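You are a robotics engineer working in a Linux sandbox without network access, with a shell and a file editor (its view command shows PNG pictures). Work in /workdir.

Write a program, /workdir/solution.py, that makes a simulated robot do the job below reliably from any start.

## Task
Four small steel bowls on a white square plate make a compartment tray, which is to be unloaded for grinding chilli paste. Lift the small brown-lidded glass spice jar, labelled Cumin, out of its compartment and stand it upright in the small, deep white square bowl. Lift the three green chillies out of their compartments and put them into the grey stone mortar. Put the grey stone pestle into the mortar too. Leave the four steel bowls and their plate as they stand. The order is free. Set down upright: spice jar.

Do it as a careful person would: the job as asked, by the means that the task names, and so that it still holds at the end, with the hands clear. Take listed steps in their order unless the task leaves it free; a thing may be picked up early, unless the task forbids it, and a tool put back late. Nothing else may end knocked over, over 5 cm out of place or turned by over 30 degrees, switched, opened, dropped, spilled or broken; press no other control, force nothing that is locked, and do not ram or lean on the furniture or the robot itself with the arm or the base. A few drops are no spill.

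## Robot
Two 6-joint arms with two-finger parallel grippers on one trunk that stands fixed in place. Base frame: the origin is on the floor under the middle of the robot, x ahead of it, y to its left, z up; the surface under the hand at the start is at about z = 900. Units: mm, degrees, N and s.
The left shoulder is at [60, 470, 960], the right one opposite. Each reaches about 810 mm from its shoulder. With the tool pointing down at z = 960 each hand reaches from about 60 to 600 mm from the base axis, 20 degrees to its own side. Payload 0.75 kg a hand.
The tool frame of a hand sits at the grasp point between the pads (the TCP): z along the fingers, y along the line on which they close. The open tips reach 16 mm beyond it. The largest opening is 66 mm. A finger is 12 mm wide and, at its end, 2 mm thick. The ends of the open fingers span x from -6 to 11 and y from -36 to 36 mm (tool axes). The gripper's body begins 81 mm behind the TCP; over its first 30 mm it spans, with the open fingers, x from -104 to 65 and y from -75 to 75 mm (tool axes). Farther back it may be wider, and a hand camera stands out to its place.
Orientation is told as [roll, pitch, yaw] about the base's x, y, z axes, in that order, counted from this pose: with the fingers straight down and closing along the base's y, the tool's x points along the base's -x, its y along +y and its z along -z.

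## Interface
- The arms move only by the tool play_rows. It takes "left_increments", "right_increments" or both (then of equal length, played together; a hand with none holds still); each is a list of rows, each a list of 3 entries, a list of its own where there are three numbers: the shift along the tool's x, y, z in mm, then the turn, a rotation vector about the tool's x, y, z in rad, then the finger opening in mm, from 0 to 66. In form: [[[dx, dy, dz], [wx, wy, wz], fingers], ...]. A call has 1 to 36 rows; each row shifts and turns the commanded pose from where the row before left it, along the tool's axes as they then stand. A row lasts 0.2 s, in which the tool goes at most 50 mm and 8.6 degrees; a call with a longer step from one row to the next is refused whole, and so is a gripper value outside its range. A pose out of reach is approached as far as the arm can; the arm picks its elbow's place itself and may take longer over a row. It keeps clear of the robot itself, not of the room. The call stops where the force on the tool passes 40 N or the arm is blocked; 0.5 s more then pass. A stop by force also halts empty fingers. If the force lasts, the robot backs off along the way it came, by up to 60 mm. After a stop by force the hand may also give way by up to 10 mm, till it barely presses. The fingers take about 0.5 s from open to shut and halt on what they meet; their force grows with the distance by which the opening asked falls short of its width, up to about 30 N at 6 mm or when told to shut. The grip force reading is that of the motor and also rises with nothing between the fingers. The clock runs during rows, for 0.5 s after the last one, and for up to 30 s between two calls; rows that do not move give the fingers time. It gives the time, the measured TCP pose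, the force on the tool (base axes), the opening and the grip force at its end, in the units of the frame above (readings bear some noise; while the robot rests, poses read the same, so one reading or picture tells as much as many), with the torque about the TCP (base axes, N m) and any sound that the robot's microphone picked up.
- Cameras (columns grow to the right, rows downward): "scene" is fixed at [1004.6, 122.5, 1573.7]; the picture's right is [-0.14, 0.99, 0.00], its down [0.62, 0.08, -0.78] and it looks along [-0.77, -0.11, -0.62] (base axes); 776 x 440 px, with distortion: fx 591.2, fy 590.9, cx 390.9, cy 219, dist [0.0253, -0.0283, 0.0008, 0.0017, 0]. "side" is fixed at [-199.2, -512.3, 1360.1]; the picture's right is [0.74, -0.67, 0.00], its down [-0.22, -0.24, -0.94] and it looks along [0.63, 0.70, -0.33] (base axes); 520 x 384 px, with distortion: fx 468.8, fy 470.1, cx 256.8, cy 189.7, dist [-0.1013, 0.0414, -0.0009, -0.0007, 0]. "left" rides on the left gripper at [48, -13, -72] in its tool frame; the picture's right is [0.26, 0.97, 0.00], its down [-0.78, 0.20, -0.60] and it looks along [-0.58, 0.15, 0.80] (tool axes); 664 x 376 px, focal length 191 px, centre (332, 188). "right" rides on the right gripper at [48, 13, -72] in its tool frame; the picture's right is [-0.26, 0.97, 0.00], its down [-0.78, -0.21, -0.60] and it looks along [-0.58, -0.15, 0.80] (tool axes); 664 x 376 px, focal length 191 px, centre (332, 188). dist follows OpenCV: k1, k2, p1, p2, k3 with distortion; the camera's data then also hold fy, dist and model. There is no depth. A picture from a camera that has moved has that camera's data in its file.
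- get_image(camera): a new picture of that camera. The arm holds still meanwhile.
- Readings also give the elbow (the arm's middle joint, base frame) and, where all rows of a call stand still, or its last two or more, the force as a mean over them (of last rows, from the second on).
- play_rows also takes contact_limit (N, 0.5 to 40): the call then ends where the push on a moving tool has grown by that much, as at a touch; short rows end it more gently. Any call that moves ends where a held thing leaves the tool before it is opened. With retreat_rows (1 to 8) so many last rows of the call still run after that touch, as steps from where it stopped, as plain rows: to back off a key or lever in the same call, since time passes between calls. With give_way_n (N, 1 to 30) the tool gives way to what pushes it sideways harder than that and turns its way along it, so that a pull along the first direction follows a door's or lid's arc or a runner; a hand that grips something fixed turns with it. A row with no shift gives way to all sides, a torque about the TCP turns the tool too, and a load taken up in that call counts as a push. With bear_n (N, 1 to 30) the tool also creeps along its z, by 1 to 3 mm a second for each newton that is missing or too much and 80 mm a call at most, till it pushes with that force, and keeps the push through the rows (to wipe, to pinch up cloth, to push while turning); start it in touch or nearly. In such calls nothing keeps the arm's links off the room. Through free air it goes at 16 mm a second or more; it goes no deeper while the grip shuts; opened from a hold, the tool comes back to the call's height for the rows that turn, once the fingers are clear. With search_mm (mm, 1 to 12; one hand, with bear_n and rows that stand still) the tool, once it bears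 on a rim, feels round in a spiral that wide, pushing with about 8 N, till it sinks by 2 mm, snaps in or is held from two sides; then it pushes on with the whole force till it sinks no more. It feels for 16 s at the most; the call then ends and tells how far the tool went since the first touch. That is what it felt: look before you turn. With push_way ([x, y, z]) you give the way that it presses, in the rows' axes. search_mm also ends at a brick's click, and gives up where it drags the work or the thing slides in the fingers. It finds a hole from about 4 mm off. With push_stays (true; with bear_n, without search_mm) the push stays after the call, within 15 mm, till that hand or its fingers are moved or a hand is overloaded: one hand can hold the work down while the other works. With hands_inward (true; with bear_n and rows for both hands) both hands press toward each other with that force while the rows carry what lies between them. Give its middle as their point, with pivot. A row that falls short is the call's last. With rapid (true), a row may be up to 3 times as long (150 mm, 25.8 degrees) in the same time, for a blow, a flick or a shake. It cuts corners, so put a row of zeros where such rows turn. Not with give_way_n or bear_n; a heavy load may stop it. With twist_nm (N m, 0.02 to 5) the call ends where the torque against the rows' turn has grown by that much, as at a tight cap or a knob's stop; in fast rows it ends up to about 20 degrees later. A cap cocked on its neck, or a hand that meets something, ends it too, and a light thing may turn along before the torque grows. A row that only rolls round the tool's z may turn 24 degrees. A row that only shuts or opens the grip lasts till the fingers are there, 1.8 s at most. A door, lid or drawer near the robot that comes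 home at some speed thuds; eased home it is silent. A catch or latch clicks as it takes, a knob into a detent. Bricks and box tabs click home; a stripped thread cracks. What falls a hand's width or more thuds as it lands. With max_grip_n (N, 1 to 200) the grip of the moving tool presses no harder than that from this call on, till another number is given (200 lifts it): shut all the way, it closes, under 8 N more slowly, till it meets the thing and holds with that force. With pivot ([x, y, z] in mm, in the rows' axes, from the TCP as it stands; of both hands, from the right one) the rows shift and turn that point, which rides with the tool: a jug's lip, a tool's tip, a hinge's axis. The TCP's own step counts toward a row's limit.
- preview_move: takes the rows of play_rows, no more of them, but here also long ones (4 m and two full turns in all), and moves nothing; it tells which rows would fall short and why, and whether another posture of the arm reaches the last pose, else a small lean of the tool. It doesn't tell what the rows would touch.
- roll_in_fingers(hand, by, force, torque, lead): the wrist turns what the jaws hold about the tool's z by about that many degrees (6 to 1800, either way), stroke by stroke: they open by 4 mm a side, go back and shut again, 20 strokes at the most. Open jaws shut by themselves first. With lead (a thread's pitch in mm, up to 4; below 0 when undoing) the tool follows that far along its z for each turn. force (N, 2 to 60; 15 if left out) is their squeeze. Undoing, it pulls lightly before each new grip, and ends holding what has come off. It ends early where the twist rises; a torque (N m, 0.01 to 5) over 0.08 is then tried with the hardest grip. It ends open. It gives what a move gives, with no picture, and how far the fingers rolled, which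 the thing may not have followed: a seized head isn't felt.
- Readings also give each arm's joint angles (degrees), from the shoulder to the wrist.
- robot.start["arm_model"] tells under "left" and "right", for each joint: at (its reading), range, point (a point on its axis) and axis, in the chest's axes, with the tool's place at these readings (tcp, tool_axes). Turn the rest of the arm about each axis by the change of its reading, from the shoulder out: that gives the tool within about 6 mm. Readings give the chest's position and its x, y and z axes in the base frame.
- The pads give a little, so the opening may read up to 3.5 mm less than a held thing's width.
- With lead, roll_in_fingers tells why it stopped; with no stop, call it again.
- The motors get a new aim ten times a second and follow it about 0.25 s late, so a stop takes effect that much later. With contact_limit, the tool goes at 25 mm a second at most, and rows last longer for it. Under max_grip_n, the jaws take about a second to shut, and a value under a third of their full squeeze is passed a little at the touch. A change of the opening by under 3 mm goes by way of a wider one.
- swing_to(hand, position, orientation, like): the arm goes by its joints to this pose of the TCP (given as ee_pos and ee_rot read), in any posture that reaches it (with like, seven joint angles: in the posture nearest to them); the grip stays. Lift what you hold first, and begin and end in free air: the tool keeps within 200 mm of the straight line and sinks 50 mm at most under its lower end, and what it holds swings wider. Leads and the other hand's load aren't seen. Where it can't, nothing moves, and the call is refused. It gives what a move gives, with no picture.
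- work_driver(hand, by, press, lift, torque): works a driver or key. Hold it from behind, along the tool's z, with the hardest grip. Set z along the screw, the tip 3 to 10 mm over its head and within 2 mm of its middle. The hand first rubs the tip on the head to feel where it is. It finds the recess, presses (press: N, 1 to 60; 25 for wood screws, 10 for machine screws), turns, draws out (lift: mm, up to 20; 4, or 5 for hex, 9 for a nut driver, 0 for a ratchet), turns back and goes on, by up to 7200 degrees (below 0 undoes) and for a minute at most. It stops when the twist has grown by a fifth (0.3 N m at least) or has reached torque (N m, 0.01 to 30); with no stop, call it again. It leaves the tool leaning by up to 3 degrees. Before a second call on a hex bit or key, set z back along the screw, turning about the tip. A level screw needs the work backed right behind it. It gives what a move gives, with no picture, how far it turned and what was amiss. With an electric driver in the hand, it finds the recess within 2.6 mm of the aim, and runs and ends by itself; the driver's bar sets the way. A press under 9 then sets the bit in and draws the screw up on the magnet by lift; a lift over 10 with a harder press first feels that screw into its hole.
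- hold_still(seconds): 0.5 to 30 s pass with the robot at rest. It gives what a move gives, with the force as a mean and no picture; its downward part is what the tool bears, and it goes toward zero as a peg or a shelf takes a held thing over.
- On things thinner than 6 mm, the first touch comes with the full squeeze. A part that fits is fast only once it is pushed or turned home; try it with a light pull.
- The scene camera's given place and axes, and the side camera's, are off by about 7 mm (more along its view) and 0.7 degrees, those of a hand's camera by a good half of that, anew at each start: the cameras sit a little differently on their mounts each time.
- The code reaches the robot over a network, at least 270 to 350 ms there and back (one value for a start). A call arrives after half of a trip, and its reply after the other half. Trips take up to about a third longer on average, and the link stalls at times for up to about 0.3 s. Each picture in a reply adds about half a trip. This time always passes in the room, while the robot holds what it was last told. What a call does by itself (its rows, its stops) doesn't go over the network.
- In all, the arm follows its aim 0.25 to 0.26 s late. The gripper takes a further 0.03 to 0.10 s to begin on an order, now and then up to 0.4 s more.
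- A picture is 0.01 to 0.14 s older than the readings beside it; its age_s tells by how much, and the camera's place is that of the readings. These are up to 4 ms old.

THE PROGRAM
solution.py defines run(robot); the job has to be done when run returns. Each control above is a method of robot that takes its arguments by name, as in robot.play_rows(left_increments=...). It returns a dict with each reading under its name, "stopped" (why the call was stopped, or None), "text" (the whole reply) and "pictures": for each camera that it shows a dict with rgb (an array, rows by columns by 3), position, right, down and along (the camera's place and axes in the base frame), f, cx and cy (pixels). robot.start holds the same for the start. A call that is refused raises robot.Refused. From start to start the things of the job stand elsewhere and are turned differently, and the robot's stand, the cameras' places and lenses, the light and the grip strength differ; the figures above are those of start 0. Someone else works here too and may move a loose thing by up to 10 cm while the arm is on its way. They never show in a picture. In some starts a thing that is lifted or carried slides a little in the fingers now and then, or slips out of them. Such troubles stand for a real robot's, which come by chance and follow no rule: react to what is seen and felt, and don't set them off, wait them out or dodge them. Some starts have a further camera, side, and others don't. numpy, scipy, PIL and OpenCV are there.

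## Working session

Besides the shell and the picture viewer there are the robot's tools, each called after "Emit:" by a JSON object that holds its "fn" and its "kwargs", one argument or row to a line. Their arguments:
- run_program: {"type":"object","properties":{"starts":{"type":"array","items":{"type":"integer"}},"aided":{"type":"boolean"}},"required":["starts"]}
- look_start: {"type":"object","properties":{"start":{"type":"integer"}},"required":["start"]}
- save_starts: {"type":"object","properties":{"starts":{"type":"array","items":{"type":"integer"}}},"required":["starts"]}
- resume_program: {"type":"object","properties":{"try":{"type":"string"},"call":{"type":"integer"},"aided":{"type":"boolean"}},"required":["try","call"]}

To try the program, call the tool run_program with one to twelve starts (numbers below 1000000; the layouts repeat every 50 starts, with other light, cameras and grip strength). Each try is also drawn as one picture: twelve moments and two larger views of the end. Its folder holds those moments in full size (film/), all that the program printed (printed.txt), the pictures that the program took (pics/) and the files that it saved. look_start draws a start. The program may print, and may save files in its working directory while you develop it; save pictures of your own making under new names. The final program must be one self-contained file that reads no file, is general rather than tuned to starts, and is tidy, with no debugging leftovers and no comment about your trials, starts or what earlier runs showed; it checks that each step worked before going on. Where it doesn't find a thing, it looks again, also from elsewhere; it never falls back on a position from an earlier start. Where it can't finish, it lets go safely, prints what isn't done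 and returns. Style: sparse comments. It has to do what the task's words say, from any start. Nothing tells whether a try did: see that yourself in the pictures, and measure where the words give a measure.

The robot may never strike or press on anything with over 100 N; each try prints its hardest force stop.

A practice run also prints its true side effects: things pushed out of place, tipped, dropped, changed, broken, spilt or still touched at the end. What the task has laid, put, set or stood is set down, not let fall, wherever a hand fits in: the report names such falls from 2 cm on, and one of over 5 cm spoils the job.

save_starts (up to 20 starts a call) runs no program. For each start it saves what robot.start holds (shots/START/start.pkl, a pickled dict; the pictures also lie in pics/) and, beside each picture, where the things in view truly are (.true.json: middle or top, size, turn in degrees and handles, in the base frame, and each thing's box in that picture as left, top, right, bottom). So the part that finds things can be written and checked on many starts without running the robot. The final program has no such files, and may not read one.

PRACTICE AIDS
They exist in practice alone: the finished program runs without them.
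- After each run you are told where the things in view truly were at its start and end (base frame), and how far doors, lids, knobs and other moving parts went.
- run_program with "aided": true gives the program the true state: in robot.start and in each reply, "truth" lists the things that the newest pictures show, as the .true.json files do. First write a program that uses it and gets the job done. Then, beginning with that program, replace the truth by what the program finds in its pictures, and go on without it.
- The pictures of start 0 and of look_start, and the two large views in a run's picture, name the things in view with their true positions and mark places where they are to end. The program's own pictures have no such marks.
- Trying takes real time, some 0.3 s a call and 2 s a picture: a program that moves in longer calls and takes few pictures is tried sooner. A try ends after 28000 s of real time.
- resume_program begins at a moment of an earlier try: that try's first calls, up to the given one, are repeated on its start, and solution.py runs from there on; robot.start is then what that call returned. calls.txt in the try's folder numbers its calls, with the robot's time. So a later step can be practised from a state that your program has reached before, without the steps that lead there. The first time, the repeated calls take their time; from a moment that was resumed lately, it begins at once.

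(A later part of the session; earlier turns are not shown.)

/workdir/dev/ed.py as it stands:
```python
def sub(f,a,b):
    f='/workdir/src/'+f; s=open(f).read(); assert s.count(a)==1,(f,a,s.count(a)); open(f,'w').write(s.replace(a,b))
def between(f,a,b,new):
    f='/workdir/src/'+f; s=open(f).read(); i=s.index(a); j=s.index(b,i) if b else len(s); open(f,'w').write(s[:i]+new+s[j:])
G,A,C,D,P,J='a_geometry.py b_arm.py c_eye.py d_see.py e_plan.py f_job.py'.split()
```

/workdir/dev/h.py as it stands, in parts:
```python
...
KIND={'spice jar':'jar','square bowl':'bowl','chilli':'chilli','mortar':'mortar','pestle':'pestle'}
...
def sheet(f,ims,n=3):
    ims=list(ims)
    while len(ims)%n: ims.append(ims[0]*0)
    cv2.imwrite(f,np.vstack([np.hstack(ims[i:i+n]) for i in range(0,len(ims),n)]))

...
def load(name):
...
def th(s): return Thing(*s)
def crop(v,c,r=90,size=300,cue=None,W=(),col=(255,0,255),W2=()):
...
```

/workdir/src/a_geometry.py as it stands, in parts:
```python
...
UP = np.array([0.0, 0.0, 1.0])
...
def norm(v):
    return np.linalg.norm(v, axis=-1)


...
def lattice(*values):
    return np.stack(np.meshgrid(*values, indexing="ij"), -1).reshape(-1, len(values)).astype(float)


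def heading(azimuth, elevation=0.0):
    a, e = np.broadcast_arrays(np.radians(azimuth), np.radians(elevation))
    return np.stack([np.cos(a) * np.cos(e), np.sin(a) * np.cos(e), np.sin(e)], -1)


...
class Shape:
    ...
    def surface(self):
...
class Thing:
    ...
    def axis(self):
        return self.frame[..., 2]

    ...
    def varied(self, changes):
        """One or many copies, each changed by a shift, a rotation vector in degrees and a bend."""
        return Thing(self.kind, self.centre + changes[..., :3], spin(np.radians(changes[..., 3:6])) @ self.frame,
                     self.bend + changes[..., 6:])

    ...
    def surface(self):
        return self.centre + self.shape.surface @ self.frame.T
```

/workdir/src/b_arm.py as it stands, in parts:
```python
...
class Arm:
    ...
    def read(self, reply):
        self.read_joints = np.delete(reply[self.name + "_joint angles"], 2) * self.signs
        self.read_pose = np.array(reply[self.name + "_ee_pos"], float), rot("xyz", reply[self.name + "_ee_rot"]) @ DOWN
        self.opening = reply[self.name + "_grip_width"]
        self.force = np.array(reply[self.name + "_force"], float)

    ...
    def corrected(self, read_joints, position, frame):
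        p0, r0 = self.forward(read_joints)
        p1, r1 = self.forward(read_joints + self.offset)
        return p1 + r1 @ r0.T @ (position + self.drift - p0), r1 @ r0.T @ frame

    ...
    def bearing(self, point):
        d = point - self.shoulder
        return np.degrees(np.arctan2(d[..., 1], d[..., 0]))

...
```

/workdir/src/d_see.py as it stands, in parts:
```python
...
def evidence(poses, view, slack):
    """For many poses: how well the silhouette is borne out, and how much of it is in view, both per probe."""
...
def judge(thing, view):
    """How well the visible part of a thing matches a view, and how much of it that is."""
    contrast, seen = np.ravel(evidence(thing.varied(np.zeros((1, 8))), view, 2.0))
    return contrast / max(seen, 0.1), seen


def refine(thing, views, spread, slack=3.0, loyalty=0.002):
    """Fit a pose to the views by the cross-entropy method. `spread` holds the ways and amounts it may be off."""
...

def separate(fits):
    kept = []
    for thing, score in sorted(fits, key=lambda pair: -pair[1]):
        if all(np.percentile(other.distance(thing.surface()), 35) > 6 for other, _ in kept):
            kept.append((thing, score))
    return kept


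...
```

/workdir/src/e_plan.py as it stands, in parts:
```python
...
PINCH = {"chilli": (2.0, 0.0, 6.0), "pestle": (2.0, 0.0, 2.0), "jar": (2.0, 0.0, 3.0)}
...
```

View /workdir/dev/g1.png

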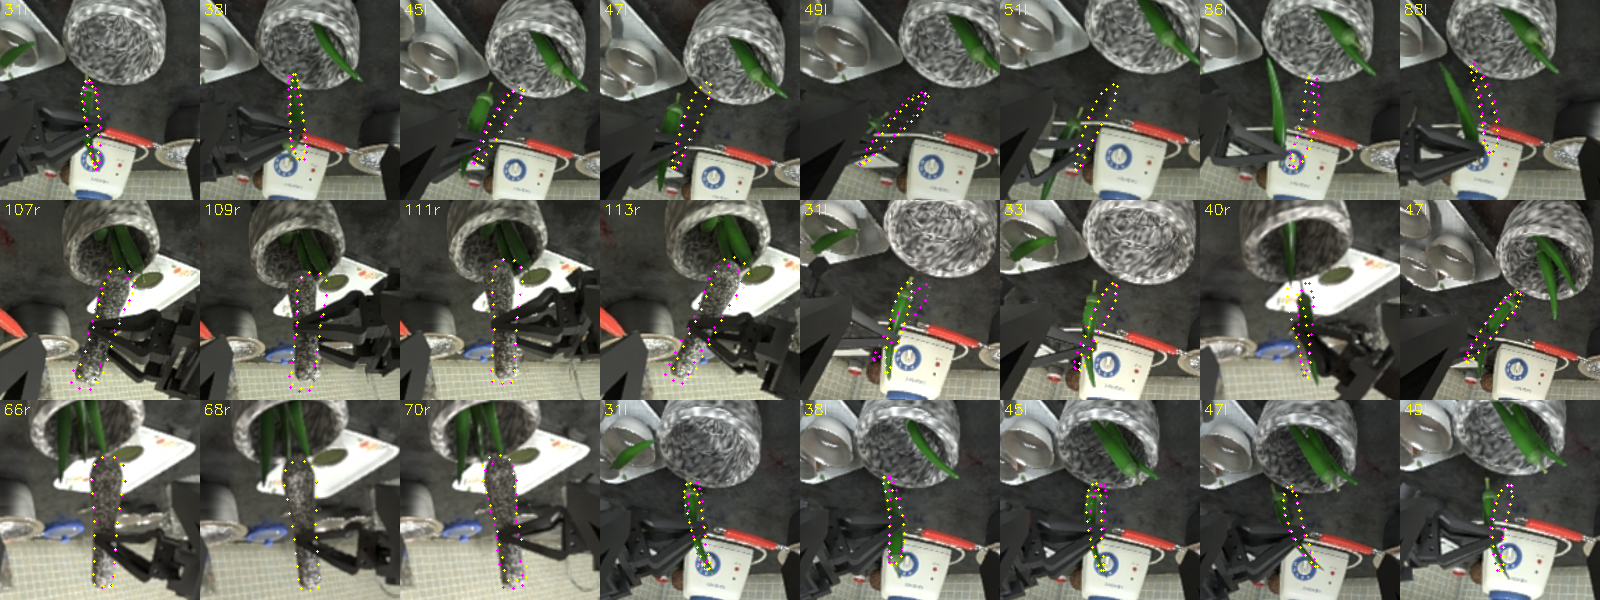

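```bash
cd /workdir/dev && python - <<'E'
from ed import *
sub(D,'''def separate(fits):''','''def slips(thing, pinch, frame):
    """Unit changes of a held thing's pose: it slides, sinks into the fingers, droops and bends; then it strays aside."""
    ways = np.zeros((8, 8))
    ways[[0, 1, 4], :3] = thing.axis, np.cross(thing.axis, frame[:, 1]), frame[:, 1]
    ways[[5, 2, 6], :6] = np.c_[np.cross(np.radians(frame.T), thing.centre - pinch), frame.T]
    ways[[3, 7], 6:] = ways[[1, 4], :3] @ thing.frame[:, :2]
    return ways


def fit_from_aside(thing, ways, view):
    """Fit a held rod within the plane between the pads, which its own hand's camera sees edge-on."""
    changes = lattice(range(-20, 21, 5), range(-40, 41, 4), range(-40, 41, 4))
    poses = thing.varied(changes @ ways[:3])
    scores = evidence(poses, view, 4.0)[0] - 0.002 * np.sum((changes / (8, 10, 16)) ** 2, 1)
    return refine(poses[scores.argmax()], [view], 3 * ways[:3 + (thing.kind == "chilli")], loyalty=0.01)[0]


def separate(fits):''')
E
cat > k4.py <<'E'
from h import *
ims=[]
for n in sys.argv[1:]:
    A,E,V,L=load(n); print(n[4:],end=' ')
    for e in L['events']:
        if e['name']!='check_load': continue
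        v=V[e['views'][0]]; w=V[v.id+1]; t=th(e['out'])
        if w.h==v.h: continue
        T=min((u for u in v.truth if KIND.get(u['name'])==t.kind),key=lambda u:norm(u['centre']-t.centre)); b=heading(v.eye.arm.bearing(t.centre))
        p,f=v.eye.arm.corrected(v.read_joints,*v.read_pose)
        u=fit_from_aside(t,slips(t,p+f@PINCH[t.kind],f),w)
        print('|',t.kind[0],'>'.join('%d,%d'%((f.centre-T['centre'])@b,f.surface()[:,2].min()-T['foot_top_z'][0]) for f in(t,u)),'%.2f/%.1f'%judge(u,w),'t%d'%np.degrees(np.arccos(u.axis[2])) if t.kind=='jar' else '',end='')
        ims.append(crop(w,t.centre-30*UP,120,200,W=[t],W2=[u]))
        w.__dict__.pop('cues')
    print()
sheet('g1.png',ims[:32],8)
E
export OMP_NUM_THREADS=1; python k4.py 022_start115 022_start116 022_start114 022_start51 022_start60 022_start117 018_start112 018_start113 018_start50 018_start59
```

```text
start115 | j 6,1>8,0 0.30/0.1 t9Traceback (most recent call last):
  File "/workdir/dev/k4.py", line 11, in <module>
    u=fit_from_aside(t,slips(t,p+f@PINCH[t.kind],f),w)
  File "/workdir/src/d_see.py", line 205, in fit_from_aside
    return refine(poses[scores.argmax()], [view], 3 * ways[:3 + (thing.kind == "chilli")], loyalty=0.01)[0]
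           ~~~~~~^^^^^^^^^^^^^^^^^^^^^^^^^^^^^^^^^^^^^^^^^^^^^^^^^^^^^^^^^^^^^^^^^^^^^^^^^^^^^^^^^^^^^^^
  File "/workdir/src/d_see.py", line 96, in refine
    views = [view for view in views if judge(thing, view)[1] > 0.2]
                                       ~~~~~^^^^^^^^^^^^^
  File "/workdir/src/d_see.py", line 90, in judge
    contrast, seen = np.ravel(evidence(thing.varied(np.zeros((1, 8))), view, 2.0))
    ^^^^^^^^^^^^^^
ValueError: too many values to unpack (expected 2)
```

View /workdir/dev/g1.png

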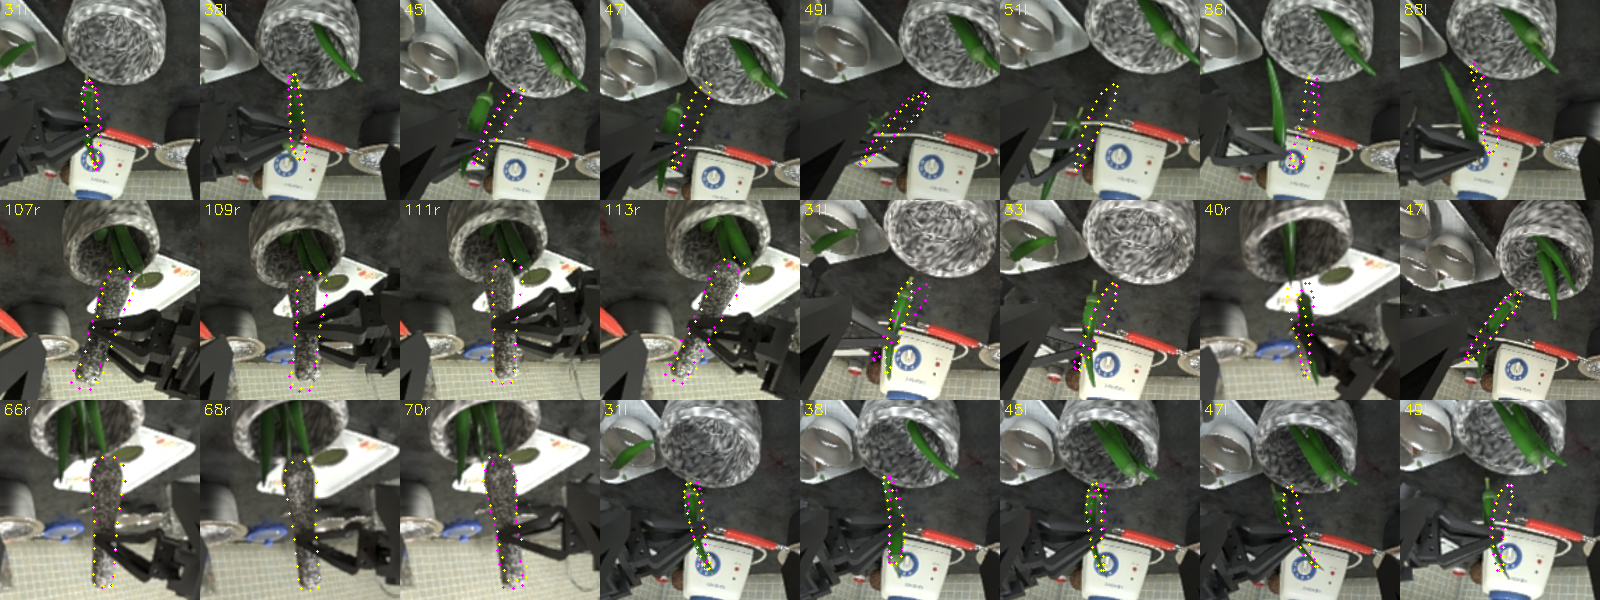

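```bash
cd /workdir/dev && python - <<'E'
from ed import *
s=open('/workdir/src/'+D).read()
if 'return refine(poses[scores.argmax()], [view]' in s:
    between(D,'    poses = thing.varied(changes @ ways[:3])','\n\ndef separate','''    strain = np.sum((changes / (8, 10, 16)) ** 2, 1)
    best = changes[np.argmax(evidence(thing.varied(changes @ ways[:3]), view, 4.0)[0] - 0.002 * strain)]
    return refine(thing.varied(best @ ways[:3]), [view], 3 * ways[:3 + (thing.kind == "chilli")], loyalty=0.01)[0]
''')
E
export OMP_NUM_THREADS=1; python k4.py 022_start115 022_start116 022_start114 022_start51 022_start60 022_start117 018_start112 018_start113 018_start50 018_start59
```

```text
start115 | j 6,1>8,0 0.30/0.1 t9| c 4,-1>0,-2 0.78/0.5 | c 6,14>6,5 1.00/0.4 | c 21,-15>-2,-6 0.98/0.4 | c 17,-31>-6,-17 0.22/0.4 | c 41,-32>8,-39 -0.50/0.2 | c 27,-40>7,-23 -0.24/0.4 | c 38,2>0,-8 0.93/0.7 | c 27,-14>-2,-2 0.98/0.6 | p 6,12>13,7 0.35/0.5 | p 2,14>10,12 0.21/0.5 | p 1,6>19,12 0.19/0.6 | p 6,13>12,4 0.43/0.6 
start116 | j 1,2>0,-10 0.31/0.1 t12| c 4,-6>-2,1 0.97/0.6 | c 3,-12>-3,-1 0.94/0.7 | c 1,-6>-9,-1 0.32/0.2 | c 0,-6>0,-5 0.81/0.5 | p -2,6>-2,-3 0.39/0.7 | p 0,6>1,-4 0.35/0.7 | p 1,2>-1,-5 0.52/0.7 
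start114 | j 5,-2>5,-10 0.32/0.2 t3| c 0,-6>-3,1 0.89/0.5 | c 5,-1>3,1 0.94/0.4 | c 0,-6>-2,-6 0.82/0.5 | c 0,-9>-8,-3 0.85/0.5 | c 2,-10>-8,-3 0.82/0.5 | p -4,2>-8,10 0.35/0.4 
start51 | j -1,1>-5,1 0.55/0.1 t2| c 1,-7>0,4 0.77/0.5 | c -1,-2>0,1 0.92/0.5 | c -2,-6>0,2 0.91/0.5 | c 2,-2>-5,-1 0.90/0.5 | p -6,0>3,-1 0.42/0.7 | p -8,0>4,1 0.39/0.7 
start60 | j 4,0>-1,-6 0.29/0.1 t7| c 5,-3>-1,-2 0.85/0.5 | c -8,-3>0,11 0.62/0.6 | c 2,-9>-3,-1 0.84/0.5 | p 1,11>-10,-1 0.47/0.6 | p 0,14>3,19 0.34/0.7 | p -6,9>-2,-8 0.37/0.6 | p -4,12>5,7 0.21/0.5 
start117 | j 1,-1>0,-15 0.09/0.1 t13| c 1,-12>-1,-1 0.94/0.6 | c -4,0>17,-35 0.16/0.5 | c 4,-10>-1,-1 0.92/0.4 | p -3,-1>0,0 0.24/0.7 
start112 | j 5,0>-1,-10 0.38/0.1 t3| c 2,-2>2,0 0.84/0.5 | c 6,-1>4,-2 1.00/0.5 | c 6,-8>-1,-11 0.77/0.5 | p -2,11>6,6 0.46/0.7 | p -1,9>15,12 0.31/0.9 
start113 | j 0,1>1,-10 0.29/0.1 t11| c 4,-3>0,3 0.74/0.5 | c -4,-3>3,5 0.99/0.3 | c 5,-8>0,-4 0.86/0.5 | p -9,10>-3,-6 0.34/0.6 | p -9,11>0,4 0.29/0.6 
start50 | j 4,2>8,2 0.35/0.1 t0| c -4,-7>-8,6 0.81/0.5 | c 2,0>1,0 0.69/0.5 | c 3,-10>-9,-2 0.86/0.4 | p -6,1>-20,-2 0.51/0.5 
start59 | j 5,-1>1,-5 0.41/0.1 t0| c -2,-11>-3,1 0.78/0.5 | c 0,-12>3,0 0.89/0.6 | c -1,-7>1,-6 0.64/0.5 | p -4,9>0,1 0.37/0.5 | p -1,7>7,3 0.37/0.5 | p -2,1>-4,-8 0.33/0.6 
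```

```bash
cd /workdir && wc -l src/*.py && cat src/a_geometry.py src/b_arm.py
```

```text
  158 src/a_geometry.py
  203 src/b_arm.py
  199 src/c_eye.py
  235 src/d_see.py
  164 src/e_plan.py
  403 src/f_job.py
 1362 total
"""Unload the compartment tray: jar into the square bowl, chillies and pestle into the mortar.

Lengths are in mm and angles in degrees, in the base frame unless named otherwise.
"""
from collections import namedtuple
from contextlib import suppress
from copy import copy
from functools import cached_property
from itertools import product

import cv2
import numpy as np
from scipy.ndimage import distance_transform_edt, gaussian_filter, map_coordinates, maximum_filter
from scipy.optimize import least_squares
from scipy.spatial.transform import Rotation

COUNTER = 900.0
UP = np.array([0.0, 0.0, 1.0])
OPEN = 66.0


class Setback(Exception):
    """A step did not work out; the scene has to be looked at again."""


# ---------------------------------------------------------------- geometry

def rot(axes, angles):
    return Rotation.from_euler(axes, angles, degrees=True).as_matrix()


def spin(vector):
    return Rotation.from_rotvec(vector).as_matrix()


def norm(v):
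    return np.linalg.norm(v, axis=-1)


def unit(v):
    return v / np.maximum(norm(v), 1e-9)[..., None]


def lattice(*values):
    return np.stack(np.meshgrid(*values, indexing="ij"), -1).reshape(-1, len(values)).astype(float)


def heading(azimuth, elevation=0.0):
    a, e = np.broadcast_arrays(np.radians(azimuth), np.radians(elevation))
    return np.stack([np.cos(a) * np.cos(e), np.sin(a) * np.cos(e), np.sin(e)], -1)


def angle_between(a, b):
    return np.abs((a - b + 180) % 360 - 180)


def frame_along(axis):
    x = unit(np.cross(np.where(np.abs(axis[..., 2:]) < 0.9, UP, [0.0, 1.0, 0.0]), axis))
    return np.stack([x, np.cross(axis, x), axis], -1)


def sample(image, pixels, outside=0.0):
    return map_coordinates(image, [pixels[..., 1], pixels[..., 0]], order=1, cval=outside)


class Shape:
    """A (radius, height) outline swept round the z axis, or round a rectangle if `core` is given."""
    CELL, MARGIN = 0.5, 50.0

    def __init__(self, outline, core=(0.0, 0.0)):
        self.outline, self.core = np.array(outline, float), np.array(core, float)
        self.low, self.high = self.outline[:, 1].min(), self.outline[:, 1].max()
        self.radius = self.outline[:, 0].max() - self.core.min() + norm(self.core)
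        self.origin = np.array([0.0, self.low - self.MARGIN])
        size = (self.outline.max(0) + self.MARGIN - self.origin) / self.CELL
        solid = np.zeros(size[::-1].astype(int), np.uint8)
        cv2.fillPoly(solid, [np.round((self.outline - self.origin) / self.CELL).astype(np.int32)], 1)
        field = distance_transform_edt(1 - solid) - distance_transform_edt(solid) + solid
        self.field = cv2.GaussianBlur(field * self.CELL, (0, 0), 0.8)

    def distance(self, local):
        d = np.abs(local[..., :2]) - self.core
        radius = norm(np.maximum(d, 0)) + np.minimum(d.max(-1), 0) + self.core.min()
        cells = (np.stack([radius, local[..., 2]], -1) - self.origin) / self.CELL
        inside = np.clip(cells, 0, np.array(self.field.shape[::-1]) - 1)
        return sample(self.field, inside) + norm(cells - inside) * self.CELL

    def width_at(self, height):
        return 2 * self.CELL * np.sum(self.field[int((height - self.origin[1]) / self.CELL)] < 0)

    @cached_property
    def surface(self):
        run = np.r_[0, np.cumsum(norm(np.diff(self.outline, axis=0)))]
        at = np.union1d(run, np.arange(0, run[-1], 12.0))
        radius, height = (np.interp(at, run, column)[:, None, None] for column in self.outline.T)
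        ring = heading(np.arange(15, 360, 30))
        points = ring * (radius - self.core.min()) + np.sign(ring) * np.r_[self.core, 0] + UP * height
        return points.reshape(-1, 3)


SHAPES = {
    "chilli": Shape([(0, -61), (2.2, -57), (4, -45), (5.7, -30), (6.9, -15), (7.6, 0), (7.8, 15),
                     (7.8, 34), (5, 41), (2, 45), (2, 62), (0, 62)]),
    "pestle": Shape([(0, -75.5), (9, -75.5), (12.5, -71), (13.2, -65), (13.4, -10), (13.8, 0), (16.3, 20),
                     (19.5, 48), (17.5, 60), (14, 70), (8, 75.5), (0, 75.5)]),
    "jar": Shape([(0, -51.5), (21.5, -51.5), (21.5, 21), (17, 31), (19.5, 33.5), (19.5, 51.5), (0, 51.5)]),
    "mortar": Shape([(0, 0), (42, 0), (45, 15), (58, 35), (64, 60), (63, 88), (61, 90), (52, 90), (50, 86),
                     (46, 50), (36, 31), (22, 22), (0, 21)]),
    "bunch": Shape([(0, 80), (55, 80), (74, 100), (72, 125), (58, 146), (0, 146)]),  # where chillies jut from the mortar
    "bowl": Shape([(0, 0), (38, 0), (56, 53), (62, 54), (62, 57), (53, 57), (36, 3), (0, 3)], (47.5, 42)),
    "compartment": Shape([(0, 0), (29, 0), (37, 37), (40, 37), (40, 40), (35, 40), (27, 7), (0, 7)]),
}


def bow(station):
    return np.minimum(((station + 8) / 50) ** 2, 2)


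class Thing:
    """A shape at one pose or at many. A rod's own z runs to its thick end, the jar's to its lid."""

    def __init__(self, kind, centre, frame=np.eye(3), bend=(0.0, 0.0)):
        self.kind, self.shape = kind, SHAPES[kind]
        self.centre, self.frame, self.bend = np.array(centre, float), np.array(frame), np.array(bend, float)

    @property
    def axis(self):
        return self.frame[..., 2]

    def point(self, station):
        return self.centre + station * self.axis + bow(station) * np.sum(self.frame[..., :2] * self.bend, -1)

    def reversed(self):
        return Thing(self.kind, self.centre, self.frame * [1, -1, -1], self.bend * [1, -1])

    def __getitem__(self, index):
        return Thing(self.kind, self.centre[index], self.frame[index], self.bend)

    def varied(self, changes):
        """One or many copies, each changed by a shift, a rotation vector in degrees and a bend."""
        return Thing(self.kind, self.centre + changes[..., :3], spin(np.radians(changes[..., 3:6])) @ self.frame,
                     self.bend + changes[..., 6:])

    def moved(self, shift, turn):
        return Thing(self.kind, shift + turn @ self.centre, turn @ self.frame, self.bend)

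    def local(self, points):
        local = (points - self.centre) @ self.frame
        if self.bend.any():
            local[..., :2] -= self.bend * bow(local[..., 2:])
        return local

    def distance(self, points):
        return self.shape.distance(self.local(points))

    def surface(self):
        return self.centre + self.shape.surface @ self.frame.T


# ---------------------------------------------------------------- arms

UPPER_ARM, FOREARM, HAND, ELBOW_KINK = 305.86, 300.0, 199.74, 11.23
DOWN = np.diag([-1.0, 1.0, -1.0])
JOINT_LOW = np.array([-110, -60, 45, -60, -30, -168])  # with a straighter elbow, friction reads as a collision
JOINT_HIGH = np.array([110, 64, 150, 60, 122, 168])


def joint_lag(q, play):
    """How far the soft joints rest behind their command; `play`, from -1 to 1, tells which way they last turned."""
    upper, forearm, hand = np.sin(np.radians([q[1] + ELBOW_KINK, q[1] + q[2], q[1] + q[2] + q[4]]))
    weight = 0.76 * upper + 0.38 * forearm
    return play * [0.1, 0.55 + 0.6 * weight, 0.4, 0, 0.24, 0.12] - [0, 1.6 * weight, 0.4, 0, 0.2 * hand, 0]


def hand_spheres(side, opening):
    """The gripper as spheres (x, y, z, radius) in its tool frame; the fingers lie ahead of z = -75."""
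    spheres = [(54, 14 * side, -80, 12), (38, 14 * side, -88, 6), (-83, 0, -108, 30)]
    spheres += [(0, 0, z, 34) for z in (-130, -165, -200)]
    spheres += [(s * (30 - abs(y) / 5), y, z, 3) for s, y, z in product((-1, 1), range(-72, 73, 24), (-81, -103))]
    for z, back, front in ((16, -2, 7), (8, -5, 9), (0, -7, 11), (-12, -11, 14), (-28, -17, 17),
                           (-45, -23, 24), (-68, -20, 18)):
        faces = (0.09 * (16 - z), min(2 + 0.45 * (16 - z), 27))
        spheres += [(x, s * (opening / 2 + y), z, 0) for s, x, y in product((-1, 1), (back, front), faces)]
    return np.array(spheres, float)


class Arm:
    """Kinematics and motion of one arm. Joint angles are the true ones: reading plus `offset`."""

    def __init__(self, robot, name):
        self.robot, self.name = robot, name
        self.side = 1 if name == "right" else -1
        self.signs = np.array([self.side, 1, 1, self.side, 1, self.side])
        start = robot.start
        self.shoulder = np.add(start["arm_model"][name]["point"][1], start["chest position"])
        self.offset, self.drift = np.zeros(6), np.zeros(3)
        self.read(start)
        self.play, self.trim = np.zeros(6), np.zeros(6)
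        self.grip, self.load, self.command = OPEN, None, None

    def read(self, reply):
        self.read_joints = np.delete(reply[self.name + "_joint angles"], 2) * self.signs
        self.read_pose = np.array(reply[self.name + "_ee_pos"], float), rot("xyz", reply[self.name + "_ee_rot"]) @ DOWN
        self.opening = reply[self.name + "_grip_width"]
        self.force = np.array(reply[self.name + "_force"], float)

    @property
    def joints(self):
        return self.read_joints + self.offset

    @property
    def pose(self):
        return self.corrected(self.read_joints, *self.read_pose)

    @property
    def holding(self):
        return self.load is not None and self.opening > 2.5

    def check_hold(self):
        if not self.holding:
            raise Setback(f"the {self.load.kind} has slipped from the fingers")

    def corrected(self, read_joints, position, frame):
        p0, r0 = self.forward(read_joints)
        p1, r1 = self.forward(read_joints + self.offset)
        return p1 + r1 @ r0.T @ (position + self.drift - p0), r1 @ r0.T @ frame

    def take(self, thing):
        position, frame = self.pose
        self.load = thing.moved(-frame.T @ position, frame.T)

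    def displace(self, shift):
        self.shoulder, self.drift = self.shoulder + shift, self.drift + shift

    def chain(self, q):
        """The joints' axes, a point on each of them, and the tool's frame."""
        waist = rot("z", q[0])
        forearm = waist @ rot("y", q[1] + q[2])
        tool = forearm @ rot("ZYZ", q[3:])
        elbow = self.shoulder + waist @ rot("y", q[1] + ELBOW_KINK) @ UP * UPPER_ARM
        wrist = elbow + forearm[:, 2] * FOREARM
        axes = [UP, waist[:, 1], waist[:, 1], forearm[:, 2], forearm @ rot("z", q[3])[:, 1], tool[:, 2]]
        return np.array(axes), np.array([self.shoulder, self.shoulder, elbow, wrist, wrist, wrist]), tool

    def forward(self, q):
        _, points, tool = self.chain(q)
        return points[-1] + tool[:, 2] * HAND, tool

    def inverse(self, position, frame):
        """Joint angles for one or many tool poses, and whether they lie within the arm's range."""
        wrist = position - frame[..., 2] * HAND - self.shoulder
        span = np.clip(norm(wrist), 50, UPPER_ARM + FOREARM - 0.01)
        waist = np.degrees(np.arctan2(wrist[..., 1], wrist[..., 0]))
        upper = np.degrees(np.arccos(unit(wrist)[..., 2])
                           - np.arccos((UPPER_ARM ** 2 + span ** 2 - FOREARM ** 2) / (2 * UPPER_ARM * span)))
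        fold = np.degrees(np.arccos((span ** 2 - UPPER_ARM ** 2 - FOREARM ** 2) / (2 * UPPER_ARM * FOREARM)))
        m = rot("zy", np.stack([-waist, -upper - fold], -1)) @ frame
        twist = (np.degrees(np.arctan2(m[..., 1, 2], m[..., 0, 2])) + 90) % 180 - 90
        m = rot("zy", np.stack([-twist, 0 * twist], -1)) @ m
        q = np.stack([waist, upper - ELBOW_KINK, fold + ELBOW_KINK, twist,
                      np.degrees(np.arctan2(m[..., 0, 2], m[..., 2, 2])),
                      np.degrees(np.arctan2(m[..., 1, 0], m[..., 1, 1]))], -1)
        return q, np.all((q > JOINT_LOW) & (q < JOINT_HIGH), -1)

    def bearing(self, point):
        d = point - self.shoulder
        return np.degrees(np.arctan2(d[..., 1], d[..., 0]))

    def raised(self, q, height):
        """The same posture swung up about the shoulder, which never leaves the arm's reach."""
        lever = norm((self.forward(q)[0] - self.shoulder)[:2])
        return q - np.degrees(height / lever) * np.eye(6)[1]

    def shifted(self, q, shift):
        position, frame = self.forward(q)
        moved, reached = self.inverse(position + shift, frame)
        smooth = reached and moved[2] > min(q[2], 54) and np.abs(moved - q)[3] < 20
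        return moved if smooth else self.raised(q, norm(shift))

    def body(self, q):
        """Spheres (x, y, z, radius) that fill the hand and the forearm."""
        position, frame = self.forward(q)
        hand = hand_spheres(self.side, self.opening)
        forearm = np.linspace(*self.chain(q)[1][2:4], 8)
        return np.r_[np.c_[position + hand[:, :3] @ frame.T, hand[:, 3]], np.c_[forearm, [40] * 8]]

    def call(self, control, **arguments):
        """Use a control of the robot; returns False if the arm fell short of a pose."""
        try:
            reply = control(**arguments)
        except self.robot.Refused as refusal:
            self.command = self.pose_for(self.joints)
            raise Setback(f"the {self.name} arm refused a move: {refusal}") from None
        self.read(reply)
        if reply["stopped"]:
            self.command = None
            raise Setback(f"the {self.name} arm {reply['stopped']}")
        return "out of reach" not in reply["text"]

    def play_rows(self, rows, **options):
        return all(self.call(self.robot.play_rows, **{self.name + "_increments": rows[i:i + 36]}, **options)
                   for i in range(0, len(rows), 36))

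    def set_grip(self, opening, wait=1, **options):
        self.grip = float(np.clip(opening, 0, OPEN))
        self.play_rows([[[0, 0, 0], [0, 0, 0], self.grip]] * wait, **options)

    def pose_for(self, q):
        """The pose to command so that the joints come to rest at `q`."""
        position, frame = self.forward(q - self.offset + joint_lag(q, self.play) + self.trim)
        return position - self.drift, frame

    def swing(self, q):
        """Go a short way by the joints alone, which also makes the commanded pose known."""
        self.command = position, frame = self.pose_for(q)
        self.call(self.robot.swing_to, hand=self.name, position=position.tolist(),
                  orientation=Rotation.from_matrix(frame @ DOWN).as_euler("xyz", degrees=True).tolist(),
                  like=np.insert((q - self.offset) * self.signs, 2, 0).tolist())

    def move(self, *waypoints, step=36.0, free=True):
        """Go through joint waypoints, easing in and out."""
        path = np.array([self.joints, *waypoints])
        lever = max(norm(self.forward(q)[0] - self.shoulder) for q in path)
        cost = np.radians([lever, lever, 480, 290, 290, 290])
        run = np.r_[0, np.cumsum(norm(np.diff(path, axis=0) * cost) + 1e-6)]
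        count = int(np.ceil(run[-1] / step)) + 2
        pace = np.minimum(np.minimum(np.arange(count), np.arange(count)[::-1]) + 0.6, 2.5)
        self.trace(np.stack([np.interp(np.cumsum(pace) / pace.sum() * run[-1], run, column) for column in path.T], -1))
        if free:
            if norm(self.forward(path[-1])[0] - self.pose[0]) > 22:
                raise Setback(f"something holds the {self.name} arm back")
            self.trim = np.clip(self.trim + (path[-1] - self.joints) * [0.8, 0.8, 0.8, 0, 0.8, 0], -1.2, 1.2)

    def trace(self, path):
        if self.command is None:
            self.swing(self.joints)
        rows = []
        for last, q in zip([self.joints, *path], path):
            self.play = np.clip(self.play + (q - last) / 0.4, -1, 1)
            rows += self.rows_to(*self.pose_for(q))
        if not self.play_rows(rows + [[[0, 0, 0], [0, 0, 0], self.grip]]):  # rows may fail at a straight wrist
            reached = np.argmin([norm(self.forward(q)[0] - self.pose[0]) for q in path])
            past = next((i for i in range(reached + 1, len(path)) if abs(path[i, 4]) > 5), len(path) - 1)
            self.swing(path[past])
            if past < len(path) - 1:
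                self.trace(path[past + 1:])

    def rows_to(self, position, frame):
        start, axes = self.command
        turn = Rotation.from_matrix(axes.T @ frame).as_rotvec()
        count = int(max(norm(position - start) / 48, np.degrees(norm(turn)) / 8.3)) + 1
        self.command = position, frame
        return [[((position - start) @ axes @ spin(turn * i / count) / count).tolist(),
                 (turn / count).tolist(), self.grip] for i in range(count)]

    def settle(self, q, tolerance=3.0):
        for _ in range(2):
            if norm(self.forward(q)[0] - self.pose[0]) < tolerance:
                break
            self.move(q)
```

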